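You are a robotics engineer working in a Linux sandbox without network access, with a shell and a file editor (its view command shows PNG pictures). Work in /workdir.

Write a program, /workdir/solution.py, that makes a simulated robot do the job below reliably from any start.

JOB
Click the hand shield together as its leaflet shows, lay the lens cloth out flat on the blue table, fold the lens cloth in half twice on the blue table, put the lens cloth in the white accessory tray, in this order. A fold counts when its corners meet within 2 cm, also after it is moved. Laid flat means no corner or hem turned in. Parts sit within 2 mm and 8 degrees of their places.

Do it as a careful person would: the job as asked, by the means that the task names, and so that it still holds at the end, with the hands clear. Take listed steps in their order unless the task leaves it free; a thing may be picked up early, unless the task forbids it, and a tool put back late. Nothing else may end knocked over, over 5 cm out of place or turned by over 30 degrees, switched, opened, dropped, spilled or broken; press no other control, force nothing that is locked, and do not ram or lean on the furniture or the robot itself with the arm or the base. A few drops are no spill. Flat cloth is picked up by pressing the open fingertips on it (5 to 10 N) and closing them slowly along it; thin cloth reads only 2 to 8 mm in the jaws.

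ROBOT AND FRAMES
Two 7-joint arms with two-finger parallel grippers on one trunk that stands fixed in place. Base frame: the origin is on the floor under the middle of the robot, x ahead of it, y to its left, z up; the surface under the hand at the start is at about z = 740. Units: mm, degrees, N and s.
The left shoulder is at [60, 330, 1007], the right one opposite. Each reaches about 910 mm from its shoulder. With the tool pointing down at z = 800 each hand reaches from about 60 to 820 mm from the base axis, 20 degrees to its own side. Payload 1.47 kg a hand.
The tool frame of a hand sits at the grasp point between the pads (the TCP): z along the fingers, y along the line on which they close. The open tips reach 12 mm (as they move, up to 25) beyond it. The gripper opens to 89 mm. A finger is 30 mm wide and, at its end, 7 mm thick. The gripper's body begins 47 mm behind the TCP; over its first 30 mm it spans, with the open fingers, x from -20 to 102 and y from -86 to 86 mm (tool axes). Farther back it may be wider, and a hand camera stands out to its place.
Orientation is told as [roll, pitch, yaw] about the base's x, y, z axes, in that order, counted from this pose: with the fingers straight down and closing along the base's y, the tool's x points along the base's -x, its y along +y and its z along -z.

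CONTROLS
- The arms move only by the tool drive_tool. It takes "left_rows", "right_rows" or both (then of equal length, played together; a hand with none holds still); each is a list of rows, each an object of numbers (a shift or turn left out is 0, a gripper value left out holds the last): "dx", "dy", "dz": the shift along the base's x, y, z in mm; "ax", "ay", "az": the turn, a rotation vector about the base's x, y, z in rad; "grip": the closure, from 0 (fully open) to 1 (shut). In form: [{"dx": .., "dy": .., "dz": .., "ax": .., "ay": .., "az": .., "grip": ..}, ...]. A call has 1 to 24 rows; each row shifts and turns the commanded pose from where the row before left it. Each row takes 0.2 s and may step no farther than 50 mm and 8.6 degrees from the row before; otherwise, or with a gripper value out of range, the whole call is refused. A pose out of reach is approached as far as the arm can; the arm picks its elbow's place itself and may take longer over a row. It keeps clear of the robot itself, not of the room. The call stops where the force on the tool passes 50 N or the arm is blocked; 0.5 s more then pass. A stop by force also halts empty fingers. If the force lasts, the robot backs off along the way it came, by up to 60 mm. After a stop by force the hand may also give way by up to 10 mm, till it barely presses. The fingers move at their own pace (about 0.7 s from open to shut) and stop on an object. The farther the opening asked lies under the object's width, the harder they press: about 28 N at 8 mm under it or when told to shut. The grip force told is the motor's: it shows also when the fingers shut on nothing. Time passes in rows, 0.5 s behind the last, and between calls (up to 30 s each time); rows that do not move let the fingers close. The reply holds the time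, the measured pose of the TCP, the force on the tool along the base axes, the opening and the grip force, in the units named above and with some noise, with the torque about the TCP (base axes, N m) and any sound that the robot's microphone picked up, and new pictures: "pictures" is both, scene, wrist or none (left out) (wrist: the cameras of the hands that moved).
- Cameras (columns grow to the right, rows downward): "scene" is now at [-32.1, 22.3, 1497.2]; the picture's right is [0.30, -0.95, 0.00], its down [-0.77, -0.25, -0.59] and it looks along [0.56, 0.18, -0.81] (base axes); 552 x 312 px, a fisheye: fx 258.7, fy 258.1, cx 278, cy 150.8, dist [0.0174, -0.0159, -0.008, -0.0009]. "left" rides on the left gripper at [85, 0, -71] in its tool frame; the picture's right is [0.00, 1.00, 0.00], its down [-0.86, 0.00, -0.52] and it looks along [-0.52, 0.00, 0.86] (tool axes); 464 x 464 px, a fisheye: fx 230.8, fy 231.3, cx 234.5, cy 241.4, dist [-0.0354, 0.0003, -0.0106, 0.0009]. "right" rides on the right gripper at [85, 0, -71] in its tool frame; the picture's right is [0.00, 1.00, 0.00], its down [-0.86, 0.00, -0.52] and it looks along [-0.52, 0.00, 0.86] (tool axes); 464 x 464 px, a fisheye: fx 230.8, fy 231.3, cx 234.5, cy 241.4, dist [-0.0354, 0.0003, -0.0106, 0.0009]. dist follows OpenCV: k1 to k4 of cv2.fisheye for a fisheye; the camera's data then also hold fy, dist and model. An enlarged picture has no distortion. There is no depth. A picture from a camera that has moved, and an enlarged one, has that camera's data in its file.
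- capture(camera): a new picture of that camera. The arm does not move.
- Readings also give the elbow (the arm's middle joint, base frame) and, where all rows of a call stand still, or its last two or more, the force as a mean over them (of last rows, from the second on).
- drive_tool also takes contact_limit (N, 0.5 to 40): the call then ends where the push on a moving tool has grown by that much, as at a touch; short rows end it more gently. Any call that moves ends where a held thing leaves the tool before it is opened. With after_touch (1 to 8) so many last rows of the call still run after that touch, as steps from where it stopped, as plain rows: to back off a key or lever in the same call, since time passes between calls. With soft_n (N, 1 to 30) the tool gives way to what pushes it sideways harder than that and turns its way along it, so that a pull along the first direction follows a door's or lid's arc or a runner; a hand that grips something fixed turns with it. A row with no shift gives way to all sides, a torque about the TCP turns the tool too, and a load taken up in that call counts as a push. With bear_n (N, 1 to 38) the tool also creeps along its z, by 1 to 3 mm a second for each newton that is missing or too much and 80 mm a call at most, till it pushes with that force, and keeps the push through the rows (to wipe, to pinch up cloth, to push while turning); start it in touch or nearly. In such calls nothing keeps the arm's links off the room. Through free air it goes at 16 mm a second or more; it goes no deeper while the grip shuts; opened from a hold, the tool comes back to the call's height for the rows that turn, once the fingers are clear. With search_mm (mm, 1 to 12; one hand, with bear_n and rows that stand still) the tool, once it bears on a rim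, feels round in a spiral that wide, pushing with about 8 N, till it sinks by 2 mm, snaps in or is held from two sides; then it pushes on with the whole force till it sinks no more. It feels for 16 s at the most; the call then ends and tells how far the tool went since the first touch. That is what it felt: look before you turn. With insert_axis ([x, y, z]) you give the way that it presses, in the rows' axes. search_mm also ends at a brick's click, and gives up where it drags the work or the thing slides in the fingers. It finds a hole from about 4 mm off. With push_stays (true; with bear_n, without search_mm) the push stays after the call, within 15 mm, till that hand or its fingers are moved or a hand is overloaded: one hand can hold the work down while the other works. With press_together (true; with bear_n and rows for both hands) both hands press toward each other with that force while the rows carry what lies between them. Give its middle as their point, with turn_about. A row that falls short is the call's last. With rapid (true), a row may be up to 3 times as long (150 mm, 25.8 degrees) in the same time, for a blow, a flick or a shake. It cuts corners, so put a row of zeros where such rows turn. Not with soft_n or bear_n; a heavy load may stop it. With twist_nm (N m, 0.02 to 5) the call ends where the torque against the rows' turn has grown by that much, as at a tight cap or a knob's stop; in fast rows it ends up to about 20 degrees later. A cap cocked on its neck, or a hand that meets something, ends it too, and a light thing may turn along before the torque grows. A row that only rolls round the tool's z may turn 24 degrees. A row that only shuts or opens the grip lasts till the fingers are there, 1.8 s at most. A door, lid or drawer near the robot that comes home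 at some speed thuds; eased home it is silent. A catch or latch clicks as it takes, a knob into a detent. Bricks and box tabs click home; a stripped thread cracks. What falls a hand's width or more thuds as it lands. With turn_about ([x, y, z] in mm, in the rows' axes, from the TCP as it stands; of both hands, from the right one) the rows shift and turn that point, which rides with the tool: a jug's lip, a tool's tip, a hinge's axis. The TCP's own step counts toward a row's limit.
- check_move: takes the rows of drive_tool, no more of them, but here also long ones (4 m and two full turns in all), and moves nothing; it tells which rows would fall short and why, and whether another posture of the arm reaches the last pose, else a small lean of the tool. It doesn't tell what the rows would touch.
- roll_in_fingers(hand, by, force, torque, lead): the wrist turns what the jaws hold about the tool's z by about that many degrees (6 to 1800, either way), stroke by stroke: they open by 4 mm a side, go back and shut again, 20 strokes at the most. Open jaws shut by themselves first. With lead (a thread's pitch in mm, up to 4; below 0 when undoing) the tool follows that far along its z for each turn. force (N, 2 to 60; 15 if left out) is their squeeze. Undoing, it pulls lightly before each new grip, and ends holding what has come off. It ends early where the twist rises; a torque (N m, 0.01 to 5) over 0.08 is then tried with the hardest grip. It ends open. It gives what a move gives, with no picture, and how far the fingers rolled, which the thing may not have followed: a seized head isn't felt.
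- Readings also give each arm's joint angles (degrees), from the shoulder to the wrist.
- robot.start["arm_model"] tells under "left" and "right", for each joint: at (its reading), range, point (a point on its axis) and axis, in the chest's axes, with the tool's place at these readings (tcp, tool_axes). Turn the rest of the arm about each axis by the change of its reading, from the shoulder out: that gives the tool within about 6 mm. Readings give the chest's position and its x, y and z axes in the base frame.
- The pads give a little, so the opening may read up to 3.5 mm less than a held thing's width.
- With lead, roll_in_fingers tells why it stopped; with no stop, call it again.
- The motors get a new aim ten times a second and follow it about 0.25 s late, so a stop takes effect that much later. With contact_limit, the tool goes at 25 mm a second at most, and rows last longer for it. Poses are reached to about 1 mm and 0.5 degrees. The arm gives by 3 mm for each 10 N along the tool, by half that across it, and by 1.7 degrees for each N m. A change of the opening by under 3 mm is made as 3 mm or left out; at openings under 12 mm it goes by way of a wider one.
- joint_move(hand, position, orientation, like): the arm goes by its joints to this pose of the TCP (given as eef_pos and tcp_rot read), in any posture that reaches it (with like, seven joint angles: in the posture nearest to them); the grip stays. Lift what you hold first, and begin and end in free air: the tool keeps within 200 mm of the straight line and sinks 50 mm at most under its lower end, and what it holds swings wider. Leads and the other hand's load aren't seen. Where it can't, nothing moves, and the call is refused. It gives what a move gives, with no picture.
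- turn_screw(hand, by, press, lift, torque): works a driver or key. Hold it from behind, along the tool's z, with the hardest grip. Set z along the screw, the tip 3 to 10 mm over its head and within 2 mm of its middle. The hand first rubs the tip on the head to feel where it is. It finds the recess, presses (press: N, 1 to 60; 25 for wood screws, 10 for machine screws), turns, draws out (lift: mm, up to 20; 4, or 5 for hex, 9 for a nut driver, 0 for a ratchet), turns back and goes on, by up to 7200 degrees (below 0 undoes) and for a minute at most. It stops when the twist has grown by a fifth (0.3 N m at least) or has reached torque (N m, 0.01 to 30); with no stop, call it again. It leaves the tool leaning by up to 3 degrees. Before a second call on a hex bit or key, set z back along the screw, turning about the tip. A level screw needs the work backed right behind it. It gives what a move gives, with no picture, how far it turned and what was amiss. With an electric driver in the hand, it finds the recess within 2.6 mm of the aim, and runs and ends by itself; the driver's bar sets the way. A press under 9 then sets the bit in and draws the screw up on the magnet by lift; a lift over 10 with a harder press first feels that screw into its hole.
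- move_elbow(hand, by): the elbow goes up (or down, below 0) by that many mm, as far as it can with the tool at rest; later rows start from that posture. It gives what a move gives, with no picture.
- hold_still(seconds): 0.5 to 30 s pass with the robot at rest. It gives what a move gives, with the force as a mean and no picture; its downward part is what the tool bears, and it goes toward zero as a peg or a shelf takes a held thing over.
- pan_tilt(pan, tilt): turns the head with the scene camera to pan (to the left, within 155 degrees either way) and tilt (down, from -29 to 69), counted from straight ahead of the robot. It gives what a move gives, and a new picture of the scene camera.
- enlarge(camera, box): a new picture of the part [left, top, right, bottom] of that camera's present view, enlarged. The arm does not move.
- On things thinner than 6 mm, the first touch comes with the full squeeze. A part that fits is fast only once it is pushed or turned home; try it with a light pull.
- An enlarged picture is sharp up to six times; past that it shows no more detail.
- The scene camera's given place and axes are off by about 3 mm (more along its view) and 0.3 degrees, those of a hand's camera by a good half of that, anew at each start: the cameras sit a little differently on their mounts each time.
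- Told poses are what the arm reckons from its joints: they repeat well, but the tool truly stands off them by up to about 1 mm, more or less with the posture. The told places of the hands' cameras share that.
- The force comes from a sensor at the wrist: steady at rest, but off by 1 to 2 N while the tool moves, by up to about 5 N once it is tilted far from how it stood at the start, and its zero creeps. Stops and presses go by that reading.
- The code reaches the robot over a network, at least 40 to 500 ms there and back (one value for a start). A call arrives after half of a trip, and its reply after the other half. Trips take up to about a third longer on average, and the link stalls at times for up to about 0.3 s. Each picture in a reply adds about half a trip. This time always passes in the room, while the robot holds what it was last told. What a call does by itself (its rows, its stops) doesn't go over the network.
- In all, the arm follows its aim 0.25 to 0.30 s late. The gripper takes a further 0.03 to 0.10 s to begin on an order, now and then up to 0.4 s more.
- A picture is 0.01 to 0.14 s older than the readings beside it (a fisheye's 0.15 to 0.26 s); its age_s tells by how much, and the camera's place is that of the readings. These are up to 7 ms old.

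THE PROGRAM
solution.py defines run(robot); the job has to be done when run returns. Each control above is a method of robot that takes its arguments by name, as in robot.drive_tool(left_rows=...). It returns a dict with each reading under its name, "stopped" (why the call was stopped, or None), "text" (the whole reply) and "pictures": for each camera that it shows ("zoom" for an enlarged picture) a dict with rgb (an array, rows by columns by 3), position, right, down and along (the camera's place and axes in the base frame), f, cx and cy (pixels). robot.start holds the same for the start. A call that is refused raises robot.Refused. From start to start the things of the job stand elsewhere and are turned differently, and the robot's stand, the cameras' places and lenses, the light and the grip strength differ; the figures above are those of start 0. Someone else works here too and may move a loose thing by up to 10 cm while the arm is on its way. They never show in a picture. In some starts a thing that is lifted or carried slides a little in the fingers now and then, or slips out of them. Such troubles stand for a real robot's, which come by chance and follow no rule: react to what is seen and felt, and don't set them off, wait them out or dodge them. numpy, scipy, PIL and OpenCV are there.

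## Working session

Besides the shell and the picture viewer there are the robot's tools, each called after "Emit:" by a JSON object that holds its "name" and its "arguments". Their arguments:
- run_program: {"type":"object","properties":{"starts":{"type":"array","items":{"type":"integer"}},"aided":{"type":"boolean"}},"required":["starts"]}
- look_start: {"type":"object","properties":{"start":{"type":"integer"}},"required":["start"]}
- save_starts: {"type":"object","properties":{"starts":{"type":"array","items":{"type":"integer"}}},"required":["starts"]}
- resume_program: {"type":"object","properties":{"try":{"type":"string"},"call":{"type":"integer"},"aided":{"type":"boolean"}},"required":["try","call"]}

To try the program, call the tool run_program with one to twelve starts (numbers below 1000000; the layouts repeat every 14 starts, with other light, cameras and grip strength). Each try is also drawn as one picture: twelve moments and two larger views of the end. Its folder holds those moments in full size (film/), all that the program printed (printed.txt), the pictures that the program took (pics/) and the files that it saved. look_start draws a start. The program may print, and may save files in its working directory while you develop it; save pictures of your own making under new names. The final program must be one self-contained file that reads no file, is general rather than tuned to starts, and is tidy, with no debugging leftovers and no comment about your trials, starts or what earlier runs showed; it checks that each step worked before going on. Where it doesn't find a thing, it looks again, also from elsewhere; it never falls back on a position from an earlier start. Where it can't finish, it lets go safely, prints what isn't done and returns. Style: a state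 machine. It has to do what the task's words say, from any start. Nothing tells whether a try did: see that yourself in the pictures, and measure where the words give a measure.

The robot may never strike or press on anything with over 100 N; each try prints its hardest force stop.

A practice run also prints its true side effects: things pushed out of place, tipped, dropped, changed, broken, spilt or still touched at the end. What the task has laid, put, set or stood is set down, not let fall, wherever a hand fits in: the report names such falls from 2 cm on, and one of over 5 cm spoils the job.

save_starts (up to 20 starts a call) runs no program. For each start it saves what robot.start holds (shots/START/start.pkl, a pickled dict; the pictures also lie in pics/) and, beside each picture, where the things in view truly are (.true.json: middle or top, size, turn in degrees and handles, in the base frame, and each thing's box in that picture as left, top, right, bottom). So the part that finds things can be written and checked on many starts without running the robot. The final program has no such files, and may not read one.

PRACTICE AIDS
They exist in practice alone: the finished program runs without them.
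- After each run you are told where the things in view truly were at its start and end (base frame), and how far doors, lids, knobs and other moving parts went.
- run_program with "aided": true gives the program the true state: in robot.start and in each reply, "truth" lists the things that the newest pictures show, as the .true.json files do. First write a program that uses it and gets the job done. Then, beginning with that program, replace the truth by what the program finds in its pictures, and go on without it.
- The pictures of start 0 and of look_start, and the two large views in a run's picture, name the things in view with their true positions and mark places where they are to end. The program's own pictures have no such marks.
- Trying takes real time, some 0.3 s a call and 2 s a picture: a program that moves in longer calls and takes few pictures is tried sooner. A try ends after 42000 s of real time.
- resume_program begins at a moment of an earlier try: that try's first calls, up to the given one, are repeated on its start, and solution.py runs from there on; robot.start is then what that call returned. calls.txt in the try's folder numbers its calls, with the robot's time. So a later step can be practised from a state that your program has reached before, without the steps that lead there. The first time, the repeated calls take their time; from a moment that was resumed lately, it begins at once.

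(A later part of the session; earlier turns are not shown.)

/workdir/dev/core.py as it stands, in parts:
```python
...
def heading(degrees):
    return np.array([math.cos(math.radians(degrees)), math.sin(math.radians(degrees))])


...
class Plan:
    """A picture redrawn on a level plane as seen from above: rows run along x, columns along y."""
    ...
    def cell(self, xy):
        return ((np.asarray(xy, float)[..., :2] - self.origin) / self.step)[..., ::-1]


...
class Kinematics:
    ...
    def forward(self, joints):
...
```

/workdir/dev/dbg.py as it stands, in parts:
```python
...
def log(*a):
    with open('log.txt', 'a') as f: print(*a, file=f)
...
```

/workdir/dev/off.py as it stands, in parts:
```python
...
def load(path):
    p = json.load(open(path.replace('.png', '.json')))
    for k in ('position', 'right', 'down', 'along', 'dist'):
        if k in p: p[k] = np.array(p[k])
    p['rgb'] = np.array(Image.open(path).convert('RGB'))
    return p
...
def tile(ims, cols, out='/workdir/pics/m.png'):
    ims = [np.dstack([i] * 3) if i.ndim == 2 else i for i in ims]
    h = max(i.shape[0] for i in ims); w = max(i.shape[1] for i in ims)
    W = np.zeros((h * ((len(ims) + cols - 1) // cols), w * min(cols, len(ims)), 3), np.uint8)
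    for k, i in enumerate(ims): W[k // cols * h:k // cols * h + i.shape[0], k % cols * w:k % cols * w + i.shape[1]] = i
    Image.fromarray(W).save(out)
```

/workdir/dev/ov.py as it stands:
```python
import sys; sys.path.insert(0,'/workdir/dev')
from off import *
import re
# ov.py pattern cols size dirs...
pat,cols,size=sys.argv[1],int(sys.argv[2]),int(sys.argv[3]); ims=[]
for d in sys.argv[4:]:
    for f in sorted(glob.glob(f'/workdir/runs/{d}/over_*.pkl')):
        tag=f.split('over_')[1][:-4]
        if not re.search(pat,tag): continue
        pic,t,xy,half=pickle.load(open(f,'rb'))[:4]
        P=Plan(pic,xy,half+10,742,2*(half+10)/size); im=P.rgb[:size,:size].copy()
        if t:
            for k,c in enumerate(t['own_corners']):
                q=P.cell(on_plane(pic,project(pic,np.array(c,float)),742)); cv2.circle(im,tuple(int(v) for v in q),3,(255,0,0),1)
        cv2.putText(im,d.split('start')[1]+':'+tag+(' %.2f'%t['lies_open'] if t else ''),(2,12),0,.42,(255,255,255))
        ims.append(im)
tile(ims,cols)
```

View /workdir/pics/m.png

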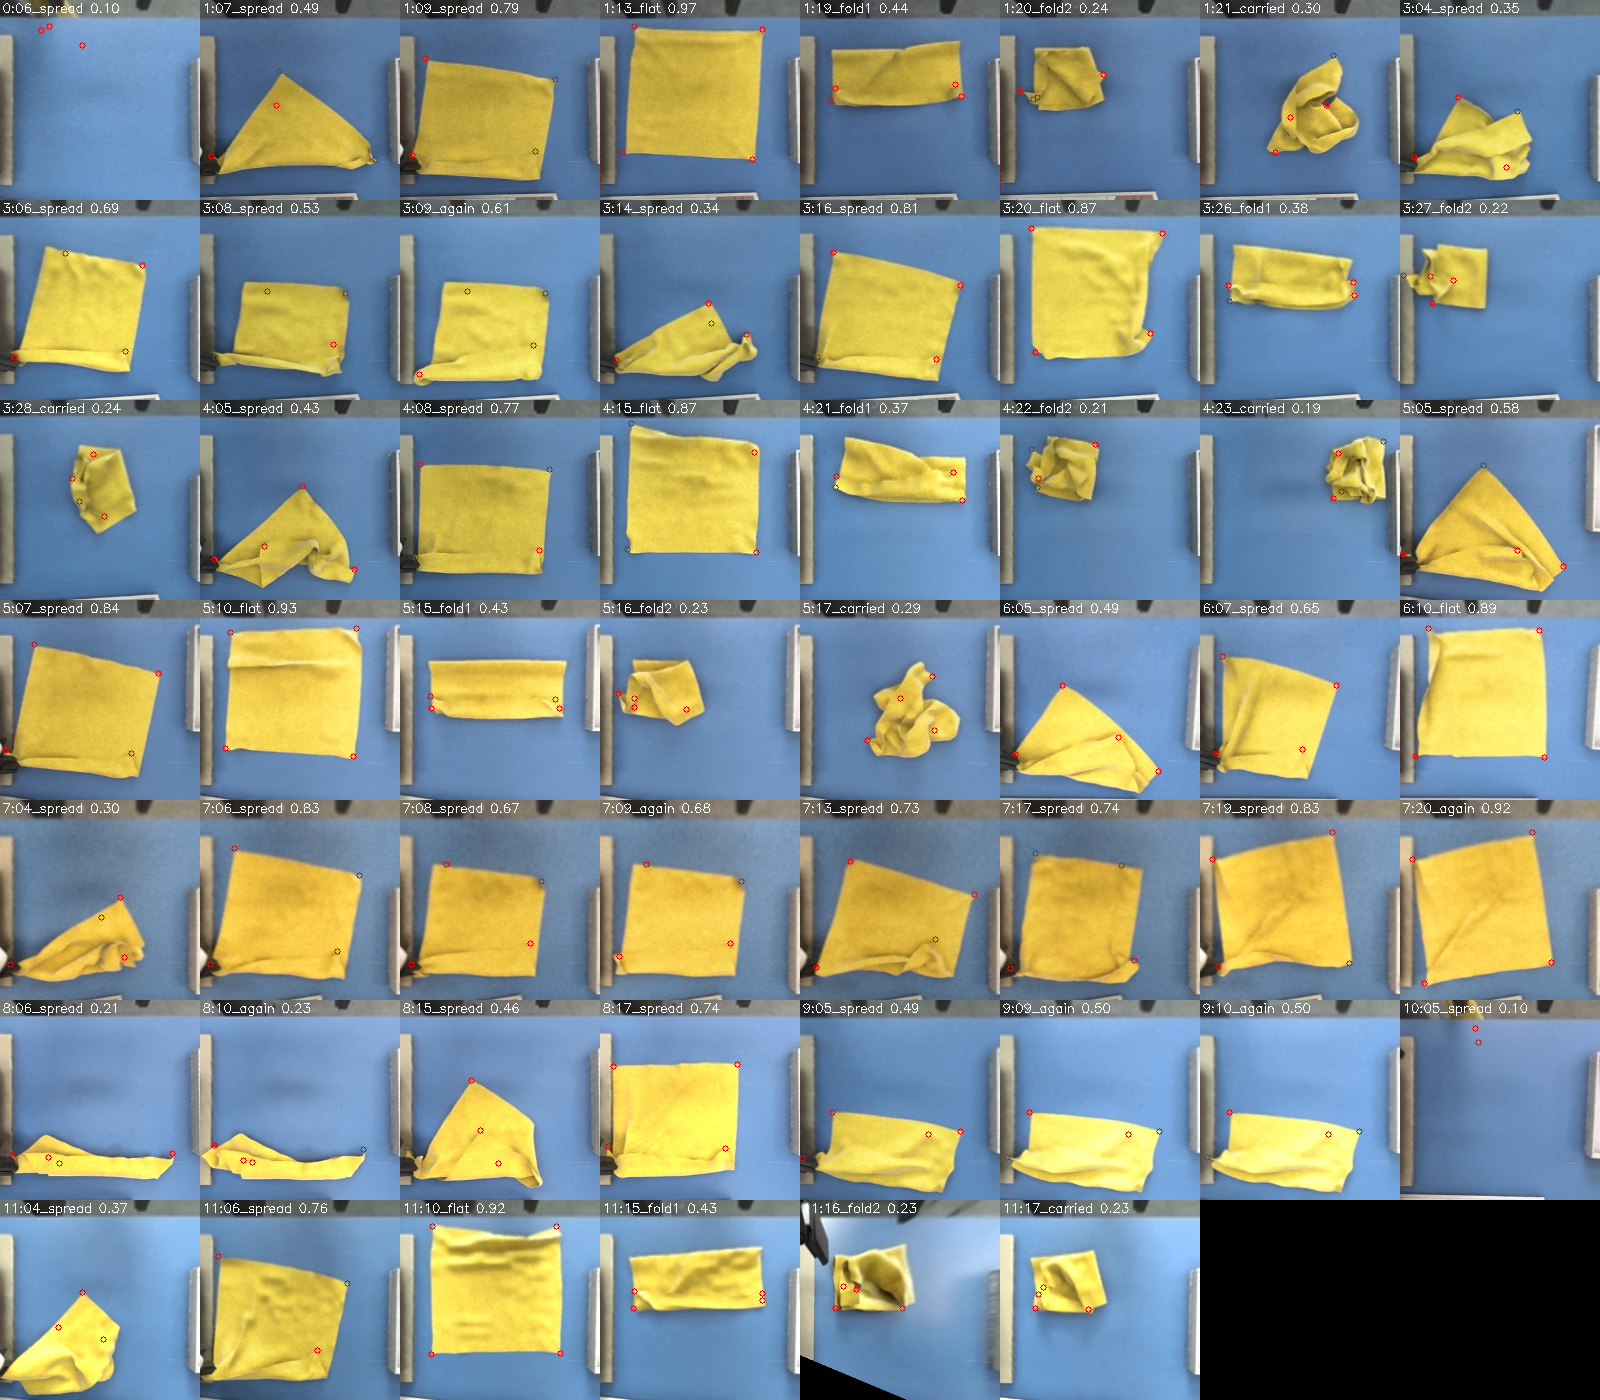

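```bash
cd /workdir && for s in 2 8 11; do echo "== $s"; grep -n -i -B2 -A1 -E "passed 50|over 50|force on the tool (passed|pass|was|rose)|blocked|too close|short" runs/011_start$s/log.txt | sed 's/left joints allow.*\]//; s/right joints allow.*\]//; s/ T\[[-0-9.,]*\]//g' | cut -c1-420 | head -24; done; echo == 0; sed 's/ T\[[-0-9.,]*\]//g' runs/011_start0/log.txt | tail -n 14 | cut -c1-400
```

```text
== 2
1:{'close': 2, 'first': 2, 'lyaw': 135, 'short': 15, 'tilt': 45, 'carry': 0}
2-t3.9 l [393.4,754.8,880.7] [-0.2,0.1,93.8] F[-0.1,0.0,0.3] w88.8/0.0 J[65,-59,-94,103,-61,79,-100] r [388.7,-46.9,1058.7] [0.0,0.0,0.0] F[0.2,0.2,-0.1] w88.8/0.1 J[36,-8,4,111,0,77,-139]  
--
7-t14.0 l [445.6,347.1,875.6] [0.1,0.0,-179.9] F[0.0,0.1,0.2] w40.0/0.1 J[-16,-8,13,142,3,46,-4]  
8-pinch left [446. 348.] yaw 180 mode 2
9:t15.5 l [446.1,347.2,774.2] [0.3,-0.3,179.9] F[0.0,-0.1,0.6] w40.0/0.0 J[-16,7,13,146,-2,27,0] stopped in row 3 (left hand): the force on the tool passed its limit a stops so far: 1, the hardest at 50 N
10-t16.5 l [446.2,347.0,773.9] [0.6,-0.2,179.8] F[-3.5,-0.4,7.8] w40.3/1.2 J[-16,7,13,146,-2,27,-1]  stops so far: 1, the hardest at 50 N
== 8
1:{'close': 2, 'first': 0, 'lyaw': 100, 'short': 15, 'tilt': 0, 'carry': 0}
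2-t3.6 l [449.9,580.0,881.0] [-0.1,0.1,109.2] F[0.3,-0.2,0.2] w88.7/0.1 J[5,6,-38,126,5,49,-107] r [421.2,-190.6,1019.5] [0.0,0.1,-0.1] F[-0.1,-0.1,0.1] w88.7/0.1 J[80,-29,-49,125,-22,76,-138]  
--
44-   cloth D [[660, 509, 753], [691, 263, 741], [668, 166, 751], [680, 245, 762]] 783.0 0.22
45-pinch left [639. 234.] yaw 192 mode 2
46:t66.4 l [652.9,237.5,826.9] [4.7,5.1,-168.0] F[1.2,-0.7,0.9] w31.9/0.0 J[12,29,-5,102,7,41,14] r [677.5,168.0,780.8] [5.5,24.3,-124.8] F[0.4,-0.6,0.7] w2.1/27.5 J[37,64,3,56,-1,33,-15] stopped in row 3 (left hand): the force on the tool passed its limit a stops so far: 1, the hardest at 75 N
47-t67.5 l [653.3,239.5,825.2] [3.9,4.9,-168.1] F[-2.8,1.5,6.8] w31.5/0.1 J[12,30,-5,101,7,42,15] r [676.9,168.1,779.4] [5.3,23.6,-124.9] F[4.1,0.9,0.9] w2.1/27.9 J[37,65,2,55,-1,35,-15]  stops so far: 1, the hardest at 75 N
--
62-   cloth D [[659, 507, 753], [690, 261, 741], [662, 168, 750], [681, 243, 757]] 774.0 0.23
63-pinch left [635. 228.] yaw 192 mode 2
64:t82.3 l [648.5,240.4,795.3] [6.0,0.5,-167.0] F[0.2,0.1,0.5] w42.4/0.0 J[9,34,-2,99,9,43,13] r [676.5,164.7,779.5] [6.1,27.3,-123.5] F[0.2,0.8,2.4] w2.1/28.1 J[35,62,4,62,-1,27,-17] stopped in row 3 (left hand): the arm was blocked (hand on the other a stops so far: 2, the hardest at 75 N
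65-t83.3 l [650.0,244.1,790.4] [4.7,1.1,-167.1] F[1.3,1.6,2.1] w42.4/0.3 J[9,34,-3,99,8,43,14] r [676.3,165.0,779.4] [6.4,27.3,-123.2] F[-0.9,-1.5,3.0] w2.1/27.8 J[36,62,3,63,-1,26,-17]  stops so far: 2, the hardest at 75 N
--
132-   cloth layR [[652, 174, 756], [659, 422, 754], [470, 452, 741], [475, 174, 743]] 765.0 0.76
133-pinch right [495. 181.] yaw 237 mode 2
134:t181.0 r [495.4,179.0,774.7] [0.2,0.4,-123.5] F[0.7,-0.1,0.9] w32.5/0.4 J[42,52,11,71,-11,56,-1] stopped in row 3 (right hand): the force on the tool passed its limit  stops so far: 3, the hardest at 75 N
135-t182.1 r [495.1,179.3,774.6] [0.4,0.3,-123.6] F[-2.4,-4.2,6.7] w32.9/0.3 J[42,52,11,70,-11,56,-1]  stops so far: 3, the hardest at 75 N
== 11
1:{'close': 2, 'first': 3, 'lyaw': 100, 'short': 5, 'tilt': 45, 'carry': 1}
2-t3.3 l [491.0,545.1,879.7] [0.1,-0.2,77.2] F[0.3,0.0,-0.1] w89.0/0.1 J[-27,8,0,122,0,49,-128] r [416.1,-203.1,1090.1] [0.0,0.0,0.0] F[-0.2,-0.1,0.1] w89.0/0.1 J[80,-31,-45,115,-21,87,-139]  
--
18-   cloth tail [[544, 325, 741], [587, 220, 741], [516, 196, 741], [498, 196, 765]] 849.0 0.14
19-tail [505.  195.5]
20:t33.8 l [605.6,257.4,822.6] [0.0,-0.7,179.6] F[3.3,-0.8,-0.6] w2.9/28.3 J[-17,28,28,107,-17,49,18] r [500.6,222.1,854.7] [-0.1,7.7,-125.3] F[-3.5,0.8,0.8] w32.0/0.1 J[65,51,-24,65,22,59,-13]  right hand out of reach, approached as far as the arm can: row 4 (row 4: the arm would meet the other arm; short by 17.0 mm and 0.0 degrees)
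21-   cloth A [[545, 325, 741], [587, 220, 741], [516, 196, 741], [497, 197, 765]] 850.0 0.13
--
27-t40.2 l [609.1,258.6,826.8] [0.3,-0.4,179.5] F[9.0,0.3,3.0] w2.9/28.1 J[-18,28,28,106,-17,49,18] r [530.0,204.1,776.8] [1.0,8.3,-124.5] F[-9.5,-0.1,-3.2] w1.6/27.5 J[63,58,-24,66,25,51,-19]  
28-GRIP right 2 32.0 1.6 27.5
29:t43.2 l [441.6,335.0,1037.4] [0.8,-1.5,178.7] F[-0.5,0.4,0.8] w2.9/28.0 J[-109,36,124,121,-28,84,24] r [368.8,270.4,994.8] [2.7,5.8,-116.3] F[-4.1,1.3,2.9] w1.6/28.3 J[77,40,-24,58,13,77,-6] stopped in row 9 (right hand): the force on the tool passed its limit  stops so far: 1, the hardest at 52 N
30-t47.1 l [493.7,378.9,1066.8] [0.6,-1.6,178.6] F[-1.0,-1.7,-1.5] w2.9/27.9 J[-101,28,111,106,-25,86,14] r [375.0,266.6,991.7] [2.6,5.3,-117.1] F[0.9,1.7,1.5] w1.6/28.1 J[76,41,-24,58,13,77,-6] stopped in row 8 (left hand): the force on the tool changed by as much stops so far: 1, the hardest at 52 N
--
139-   cloth before release [[572, 291, 758], [553, 206, 781], [533, 180, 744], [570, 173, 741]] 785.0 0.22
140-t190.2 l [509.9,113.7,828.7] [-45.0,0.0,-178.3] F[0.5,0.1,-0.3] w49.9/0.1 J[34,38,7,90,-35,87,56]  stops so far: 1, the hardest at 52 N
141:t191.8 l [506.8,129.0,842.5] [-41.7,0.5,-178.5] F[0.0,0.1,0.0] w49.9/0.0 J[32,32,7,96,-34,83,55]  left hand out of reach, approached as far as the arm can: row 1 (row 1: the arm would meet the other arm; short by 24.0 mm and 4.0 degrees) | stops so far: 1, the hardest at 52 N
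142-   cloth fold2 [[571, 293, 761], [539, 192, 773], [521, 190, 744], [570, 173, 741]] 779.0 0.23
143:t193.4 l [506.7,129.6,842.3] [-41.3,0.7,-178.5] F[0.0,-0.1,-0.1] w44.2/0.0 J[32,32,7,97,-34,82,56]  left hand out of reach, approached as far as the arm can: row 1 (row 1: the arm would meet the other arm; short by 10.0 mm and 7.0 degrees) | stops so far: 1, the hardest at 52 N
144-pinch left [535. 207.] yaw 225 mode 2
145:t194.3  left hand out of reach, approached as far as the arm can: row 1 (row 1: the arm would meet the other arm; short by 12.0 mm and 7.0 degrees) | stops so far: 1, the hardest at 52 N
146-t195.3 l [507.3,134.5,836.2] [-41.3,0.6,-178.5] F[0.3,0.2,-0.3] w44.2/0.2 J[31,32,7,98,-34,81,56]  stops so far: 1, the hardest at 52 N
147-t196.8 l [507.0,138.0,832.2] [-41.3,0.6,-178.5] F[0.4,0.3,-0.1] w0.0/21.5 J[31,32,7,99,-35,80,56]  stops so far: 1, the hardest at 52 N
148-t197.8 l [507.0,138.0,835.3] [-41.3,0.6,-178.5] F[0.3,0.6,0.0] w0.0/20.9 J[31,32,7,99,-34,80,56]  stops so far: 1, the hardest at 52 N
149:t198.6  left hand out of reach, approached as far as the arm can: row 1 (row 1: the arm would meet the other arm; short by 14.0 mm and 0.0 degrees) | stops so far: 1, the hardest at 52 N
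== 0
t66.0 l [250.3,678.9,903.9] [0.3,-0.5,179.8] F[0.3,-0.8,-0.6] w2.9/5.3 J[-42,-9,-18,137,-4,52,-58] r [248.6,387.2,901.8] [-2.9,14.9,-114.5] F[-0.9,2.1,-2.5] w2.9/4.2 J[71,48,6,61,-5,55,11] stopped in row 7 (left hand): the arm was blocked (arm near the other  stops so far: 1
t68.5 l [248.9,679.3,985.5] [0.2,-0.4,179.9] F[0.0,0.2,0.1] w45.4/0.1 J[-42,-15,-17,128,-5,66,-57] r [248.3,387.0,903.9] [-2.9,15.1,-114.5] F[0.0,0.3,-0.7] w2.9/3.5 J[71,48,6,61,-5,55,11]  stops so far: 1
t71.3 l [429.8,519.4,1012.8] [0.0,6.1,-179.8] F[-0.1,0.0,0.2] w45.4/0.1 J[-29,-16,0,127,3,63,-29]  stops so far: 1
   cloth spread [[303, 454, 542], [291, 342, 630], [234, 370, 865], [286, 370, 642]] 890.0 0.1
hem [275.  354.5] [278.  403.5] 49 -2 -2 69 71 area 0.02
D [275.  354.5] 46
t75.3 l [319.2,410.5,887.2] [0.1,-1.1,-133.0] F[13.3,13.1,6.6] w32.0/0.0 J[41,-58,-55,157,-46,73,68] r [237.6,385.3,895.4] [-2.4,15.7,-114.3] F[-13.5,-12.9,-6.6] w2.9/3.5 J[72,47,5,65,-5,52,13]  left hand out of reach, approached as far as the arm can: row 6 (row 6: the arm would meet the other arm; short by 12.0 mm and 3.0 degrees) | stops so far: 1
   cloth D [[284, 456, 533], [284, 331, 623], [225, 369, 857], [279, 365, 635]] 881.0 0.11
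pinch left [253. 365.] yaw 238 mode 0
t76.6  left hand out of reach, approached as far as the arm can: row 1 (row 1: the arm would meet the other arm; short by 41.0 mm and 4.0 degrees) | stops so far: 1
t77.8  stops so far: 1
t79.5 l [319.3,410.2,885.0] [0.1,-1.4,-132.8] F[12.7,11.4,8.8] w0.0/21.6 J[42,-59,-56,157,-47,73,69] r [237.8,385.2,893.6] [-2.4,15.6,-114.4] F[-12.8,-11.0,-9.0] w2.9/3.9 J[72,47,5,65,-5,52,12]  stops so far: 1
t80.5 l [318.5,410.4,894.7] [0.2,-1.2,-132.8] F[14.3,14.3,-0.5] w0.0/21.8 J[42,-60,-54,156,-45,75,69] r [237.7,386.9,902.8] [-2.1,16.7,-114.6] F[-14.5,-13.9,-0.5] w2.9/3.3 J[73,46,5,65,-6,51,13]  stops so far: 1
GRIP left 0 32.0 0.0 21.8
```

```bash
cd /workdir && for s in 1 3 4 5 6 11; do echo "== $s"; grep -E "flat|^far|before release|fold1|apex|fold2|carried" runs/011_start$s/log.txt | cut -c1-130; done; python3 dev/ov.py 'flat|fold1|fold2' 3 520 011_start{1,5,11}
```

```text
== 1
   cloth flat [[685, 487, 741], [669, 194, 742], [383, 219, 741], [395, 506, 749]] 749.0 0.97
flat? 0.979 [282, 280, 288, 291] [108, 99, 94, 96]
far left [544. 507.] [568.  490.5] [ 23.5 -25.5]
far right [550. 212.] [552.  199.5] [20.5 12. ]
   cloth before release [[541, 507, 741], [551, 212, 742], [527, 210, 750], [531, 499, 767]] 768.0 0.42
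   cloth fold1 [[541, 507, 741], [551, 211, 742], [524, 223, 743], [519, 479, 778]] 778.0 0.44
   cloth apex [[463, 436, 741], [549, 217, 743], [523, 234, 743], [522, 363, 882]] 882.0 0.3
   cloth before release [[494, 376, 752], [549, 217, 742], [545, 227, 744], [526, 221, 788]] 788.0 0.23
   cloth fold2 [[494, 375, 752], [549, 217, 741], [545, 228, 743], [531, 192, 750]] 774.0 0.24
   cloth carried [[477, 515, 759], [616, 315, 741], [571, 466, 744], [517, 420, 890]] 947.0 0.22
   cloth carried [[450, 442, 741], [669, 312, 741], [563, 427, 743], [590, 347, 744]] 780.0 0.3
== 3
   cloth flat [[576, 632, 741], [353, 655, 750], [339, 363, 743], [612, 380, 761]] 773.0 0.87
flat? 0.893 [276, 291, 263, 238] [110, 94, 149, 144]
far left [491.5 639. ] [507.  613.5] [ 20.5 -29. ]
far right [503.  373.5] [513.  375.5] [17.5 15.5]
   cloth before release [[491, 642, 741], [471, 634, 759], [482, 354, 743], [514, 370, 759]] 769.0 0.37
   cloth fold1 [[489, 641, 741], [464, 632, 761], [468, 358, 747], [503, 363, 752]] 767.0 0.38
   cloth apex [[471, 520, 832], [459, 498, 839], [464, 367, 744], [504, 370, 753]] 878.0 0.21
   cloth before release [[459, 412, 766], [452, 390, 755], [451, 359, 744], [506, 366, 743]] 785.0 0.19
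   cloth fold2 [[458, 417, 753], [449, 313, 761], [448, 361, 742], [507, 365, 741]] 773.0 0.22
   cloth carried [[468, 598, 947], [387, 535, 753], [453, 454, 744], [509, 462, 749]] 947.0 0.18
   cloth carried [[535, 526, 764], [398, 504, 743], [452, 456, 746], [504, 471, 742]] 784.0 0.24
== 4
   cloth flat [[443, 491, 741], [668, 493, 745], [661, 206, 746], [377, 214, 741]] 761.0 0.87
flat? 0.905 [285, 282, 240, 285] [100, 128, 96, 101]
far left [550.  500.5] [562.  491.5] [ 18.5 -19. ]
far right [519.5 212. ] [558.  206.5] [25.   9.5]
   cloth before release [[506, 483, 743], [552, 506, 743], [520, 217, 742], [484, 218, 748]] 772.0 0.36
   cloth fold1 [[489, 487, 743], [552, 508, 741], [521, 223, 741], [497, 226, 743]] 772.0 0.37
   cloth apex [[462, 368, 876], [441, 421, 753], [519, 228, 741], [498, 234, 752]] 885.0 0.24
   cloth before release [[446, 250, 782], [425, 357, 748], [521, 226, 741], [502, 229, 749]] 791.0 0.18
   cloth fold2 [[437, 215, 745], [427, 358, 746], [521, 226, 741], [502, 229, 743]] 782.0 0.21
   cloth carried [[459, 467, 857], [424, 523, 906], [521, 464, 785], [508, 467, 883]] 965.0 0.1
   cloth carried [[446, 453, 747], [421, 551, 750], [546, 443, 745], [531, 460, 746]] 789.0 0.19
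== 5
   cloth flat [[677, 488, 741], [657, 202, 746], [398, 213, 744], [389, 494, 741]] 755.0 0.93
flat? 0.965 [261, 278, 282, 288] [123, 124, 98, 97]
far left [565.5 502.5] [571.  486.5] [ 20.  -20.5]
far right [569.  214.5] [549.  199.5] [17.5 15. ]
   cloth before release [[570, 503, 741], [570, 214, 741], [549, 212, 759], [551, 486, 743]] 769.0 0.41
   cloth fold1 [[570, 502, 741], [570, 213, 741], [542, 218, 755], [549, 493, 743]] 763.0 0.43
   cloth apex [[572, 369, 743], [567, 223, 741], [539, 237, 756], [544, 367, 870]] 873.0 0.26
   cloth before release [[571, 336, 753], [568, 219, 741], [547, 220, 742], [539, 239, 775]] 784.0 0.22
   cloth fold2 [[571, 339, 753], [568, 219, 741], [547, 221, 742], [536, 196, 764]] 784.0 0.23
   cloth carried [[506, 441, 765], [547, 369, 741], [591, 441, 755], [532, 397, 920]] 949.0 0.19
   cloth carried [[497, 440, 747], [546, 368, 741], [618, 445, 741], [638, 297, 755]] 787.0 0.29
== 6
   cloth flat [[629, 618, 742], [624, 332, 749], [353, 370, 769], [343, 607, 741]] 769.0 0.89
flat? 0.908 [274, 247, 279, 285] [105, 125, 99, 97]
== 11
   cloth flat [[671, 453, 741], [383, 445, 741], [383, 166, 741], [673, 163, 741]] 763.0 0.92
flat? 0.932 [284, 276, 278, 286] [105, 99, 96, 96]
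far left [546.5 458.5] [560.5 449.5] [25.5 -4.5]
far right [559.  169.5] [559.5 163.5] [22. 14.]
   cloth before release [[550, 458, 741], [530, 459, 745], [535, 164, 758], [569, 168, 741]] 768.0 0.41
   cloth fold1 [[551, 458, 741], [536, 455, 747], [530, 171, 744], [569, 168, 741]] 758.0 0.43
   cloth apex [[576, 329, 750], [525, 322, 845], [529, 184, 743], [570, 174, 741]] 869.0 0.28
   cloth before release [[572, 291, 758], [553, 206, 781], [533, 180, 744], [570, 173, 741]] 785.0 0.22
   cloth fold2 [[571, 293, 761], [539, 192, 773], [521, 190, 744], [570, 173, 741]] 779.0 0.23
   cloth carried [[571, 293, 761], [539, 192, 773], [521, 190, 744], [570, 173, 741]] 779.0 0.23
   cloth carried [[571, 293, 761], [539, 192, 773], [521, 190, 744], [570, 173, 741]] 779.0 0.23
```

View /workdir/pics/m.png

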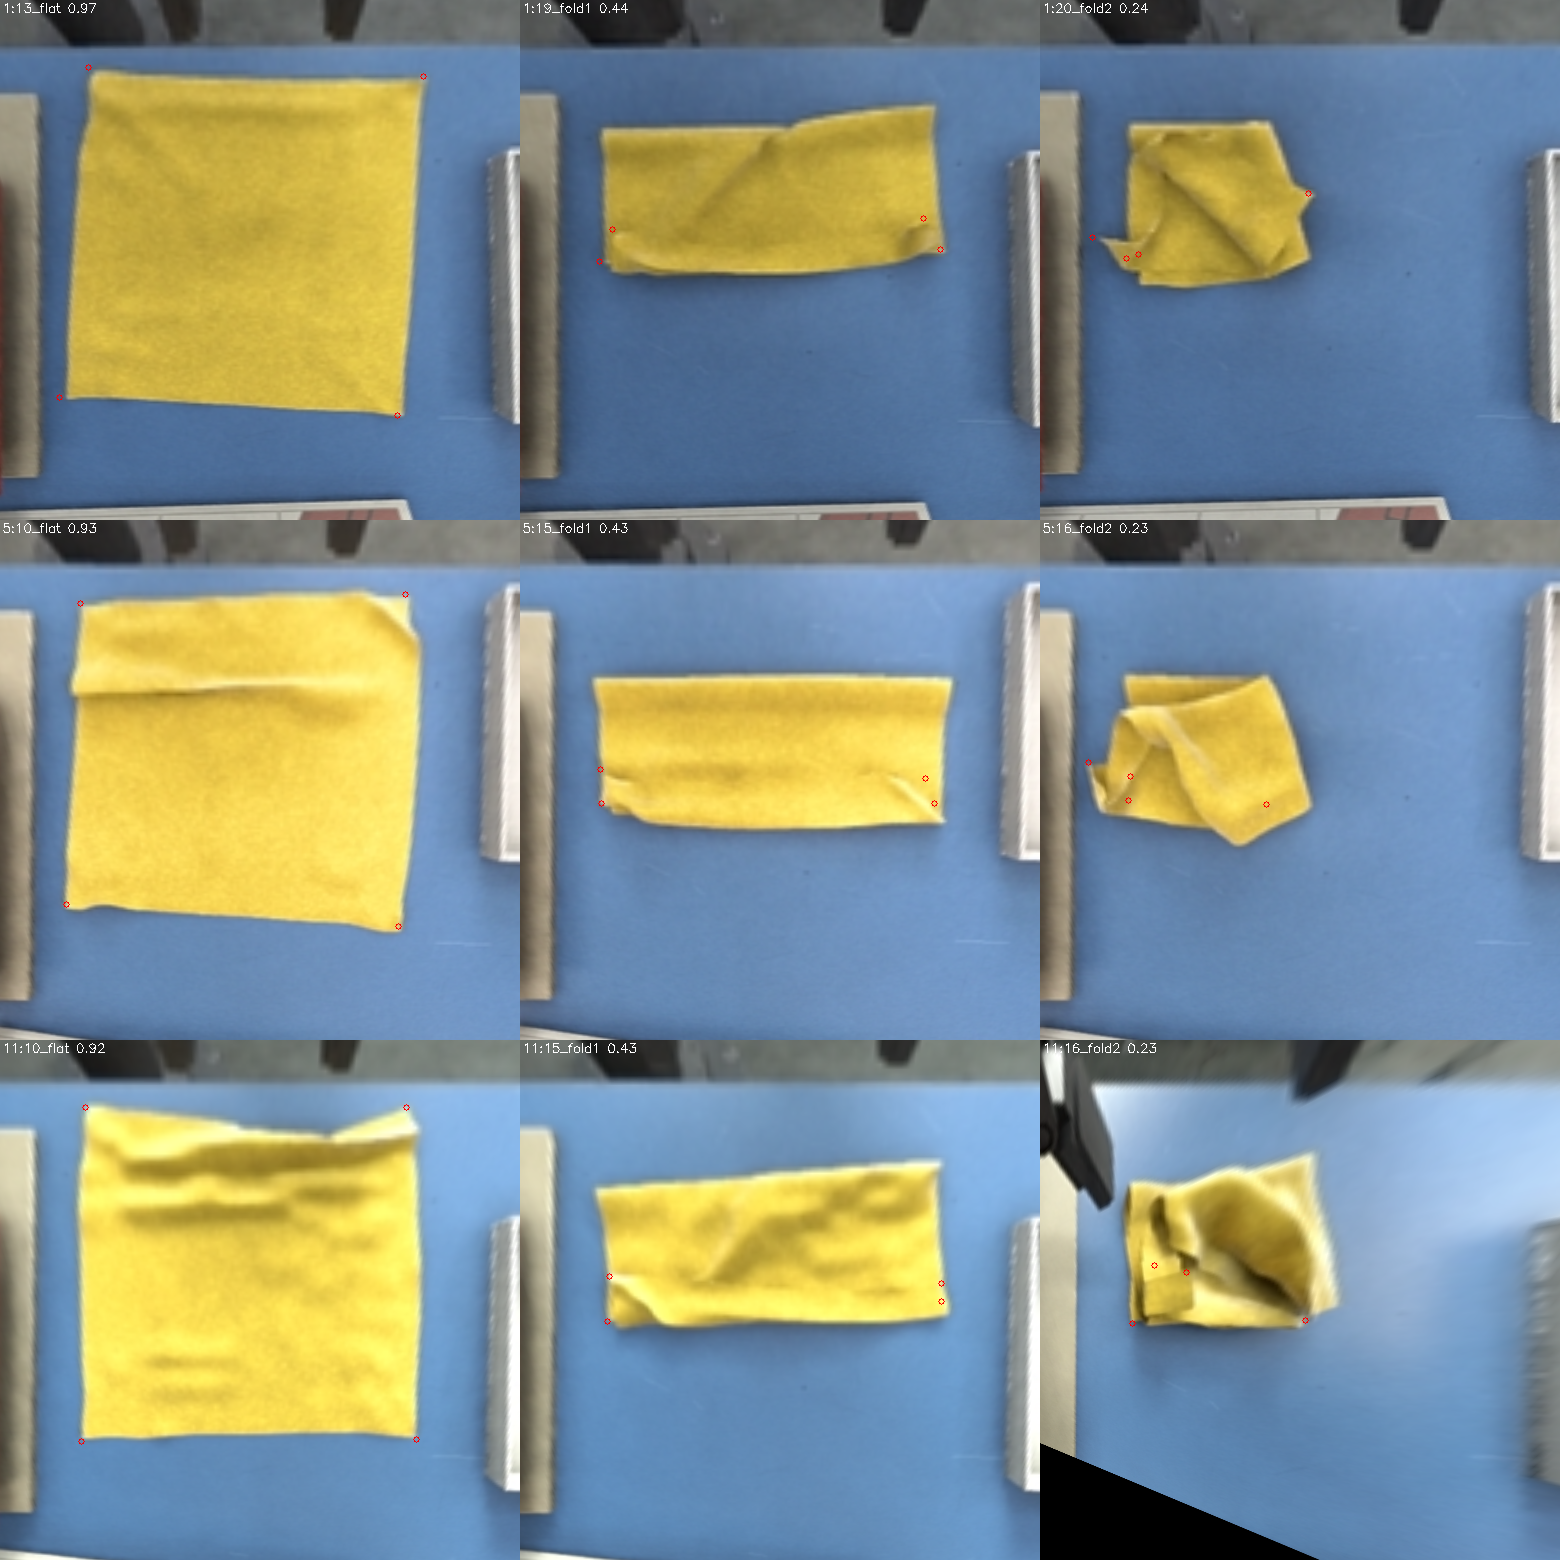

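```bash
cd /workdir
cat > /tmp/p.py <<'E'
import sys; sys.path.insert(0,'/workdir/dev')
from off import *
import re
ims=[]
for s in range(12):
    d=f'/workdir/runs/011_start{s}'
    lines=open(d+'/log.txt').read().split('\n')
    files=sorted(glob.glob(d+'/over_*.pkl'))
    k=-1; cur=None
    for i,l in enumerate(lines):
        m=re.match(r'\s+cloth (\w+) ',l)
        if m and m.group(1) not in('hang','apex','before') and k+1<len(files) and files[k+1].endswith('_'+m.group(1)+'.pkl'): k+=1
        m=re.match(r'pinch (\w+) \[ *([-\d.]+) +([-\d.]+) *\] yaw (\d+)',l)
        if m: cur=(k,float(m.group(2)),float(m.group(3)),int(m.group(4)))
        if l.startswith('GRIP'):
            _,arm,mode,op,w,f=l.split(); tag=files[cur[0]].split('_')[-1][:-4]
            if tag not in('A','D','layL','layR','f1L','f1R'): continue
            if float(w)>0.9 and tag!='A': continue
            pic,t,xy,half=pickle.load(open(files[cur[0]],'rb'))
            P=Plan(pic,cur[1:3],50,742,.5); im=P.rgb.copy()
            a,c=heading(cur[3]),heading(cur[3]+90); op=float(op)
            for sd in(-1,1):
                pts=[np.array(cur[1:3])+a*u+c*sd*v for u,v in((-15,op/2),(15,op/2),(15,op/2+7),(-15,op/2+7))]
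                cv2.polylines(im,[P.cell(np.array(pts)).astype(np.int32)],True,(0,0,0))
            for q in t['own_corners']: cv2.circle(im,tuple(int(v) for v in P.cell(q)),3,(255,0,0),1)
            cv2.putText(im,f'{s} {tag} m{mode} {w}',(2,12),0,.42,(255,255,255) if float(w)>.9 else (255,0,0)); ims.append((tag!='A',im))
tile([i for _,i in sorted(ims,key=lambda v:v[0])],8)
E
python3 /tmp/p.py
```

```text
(no output)
```

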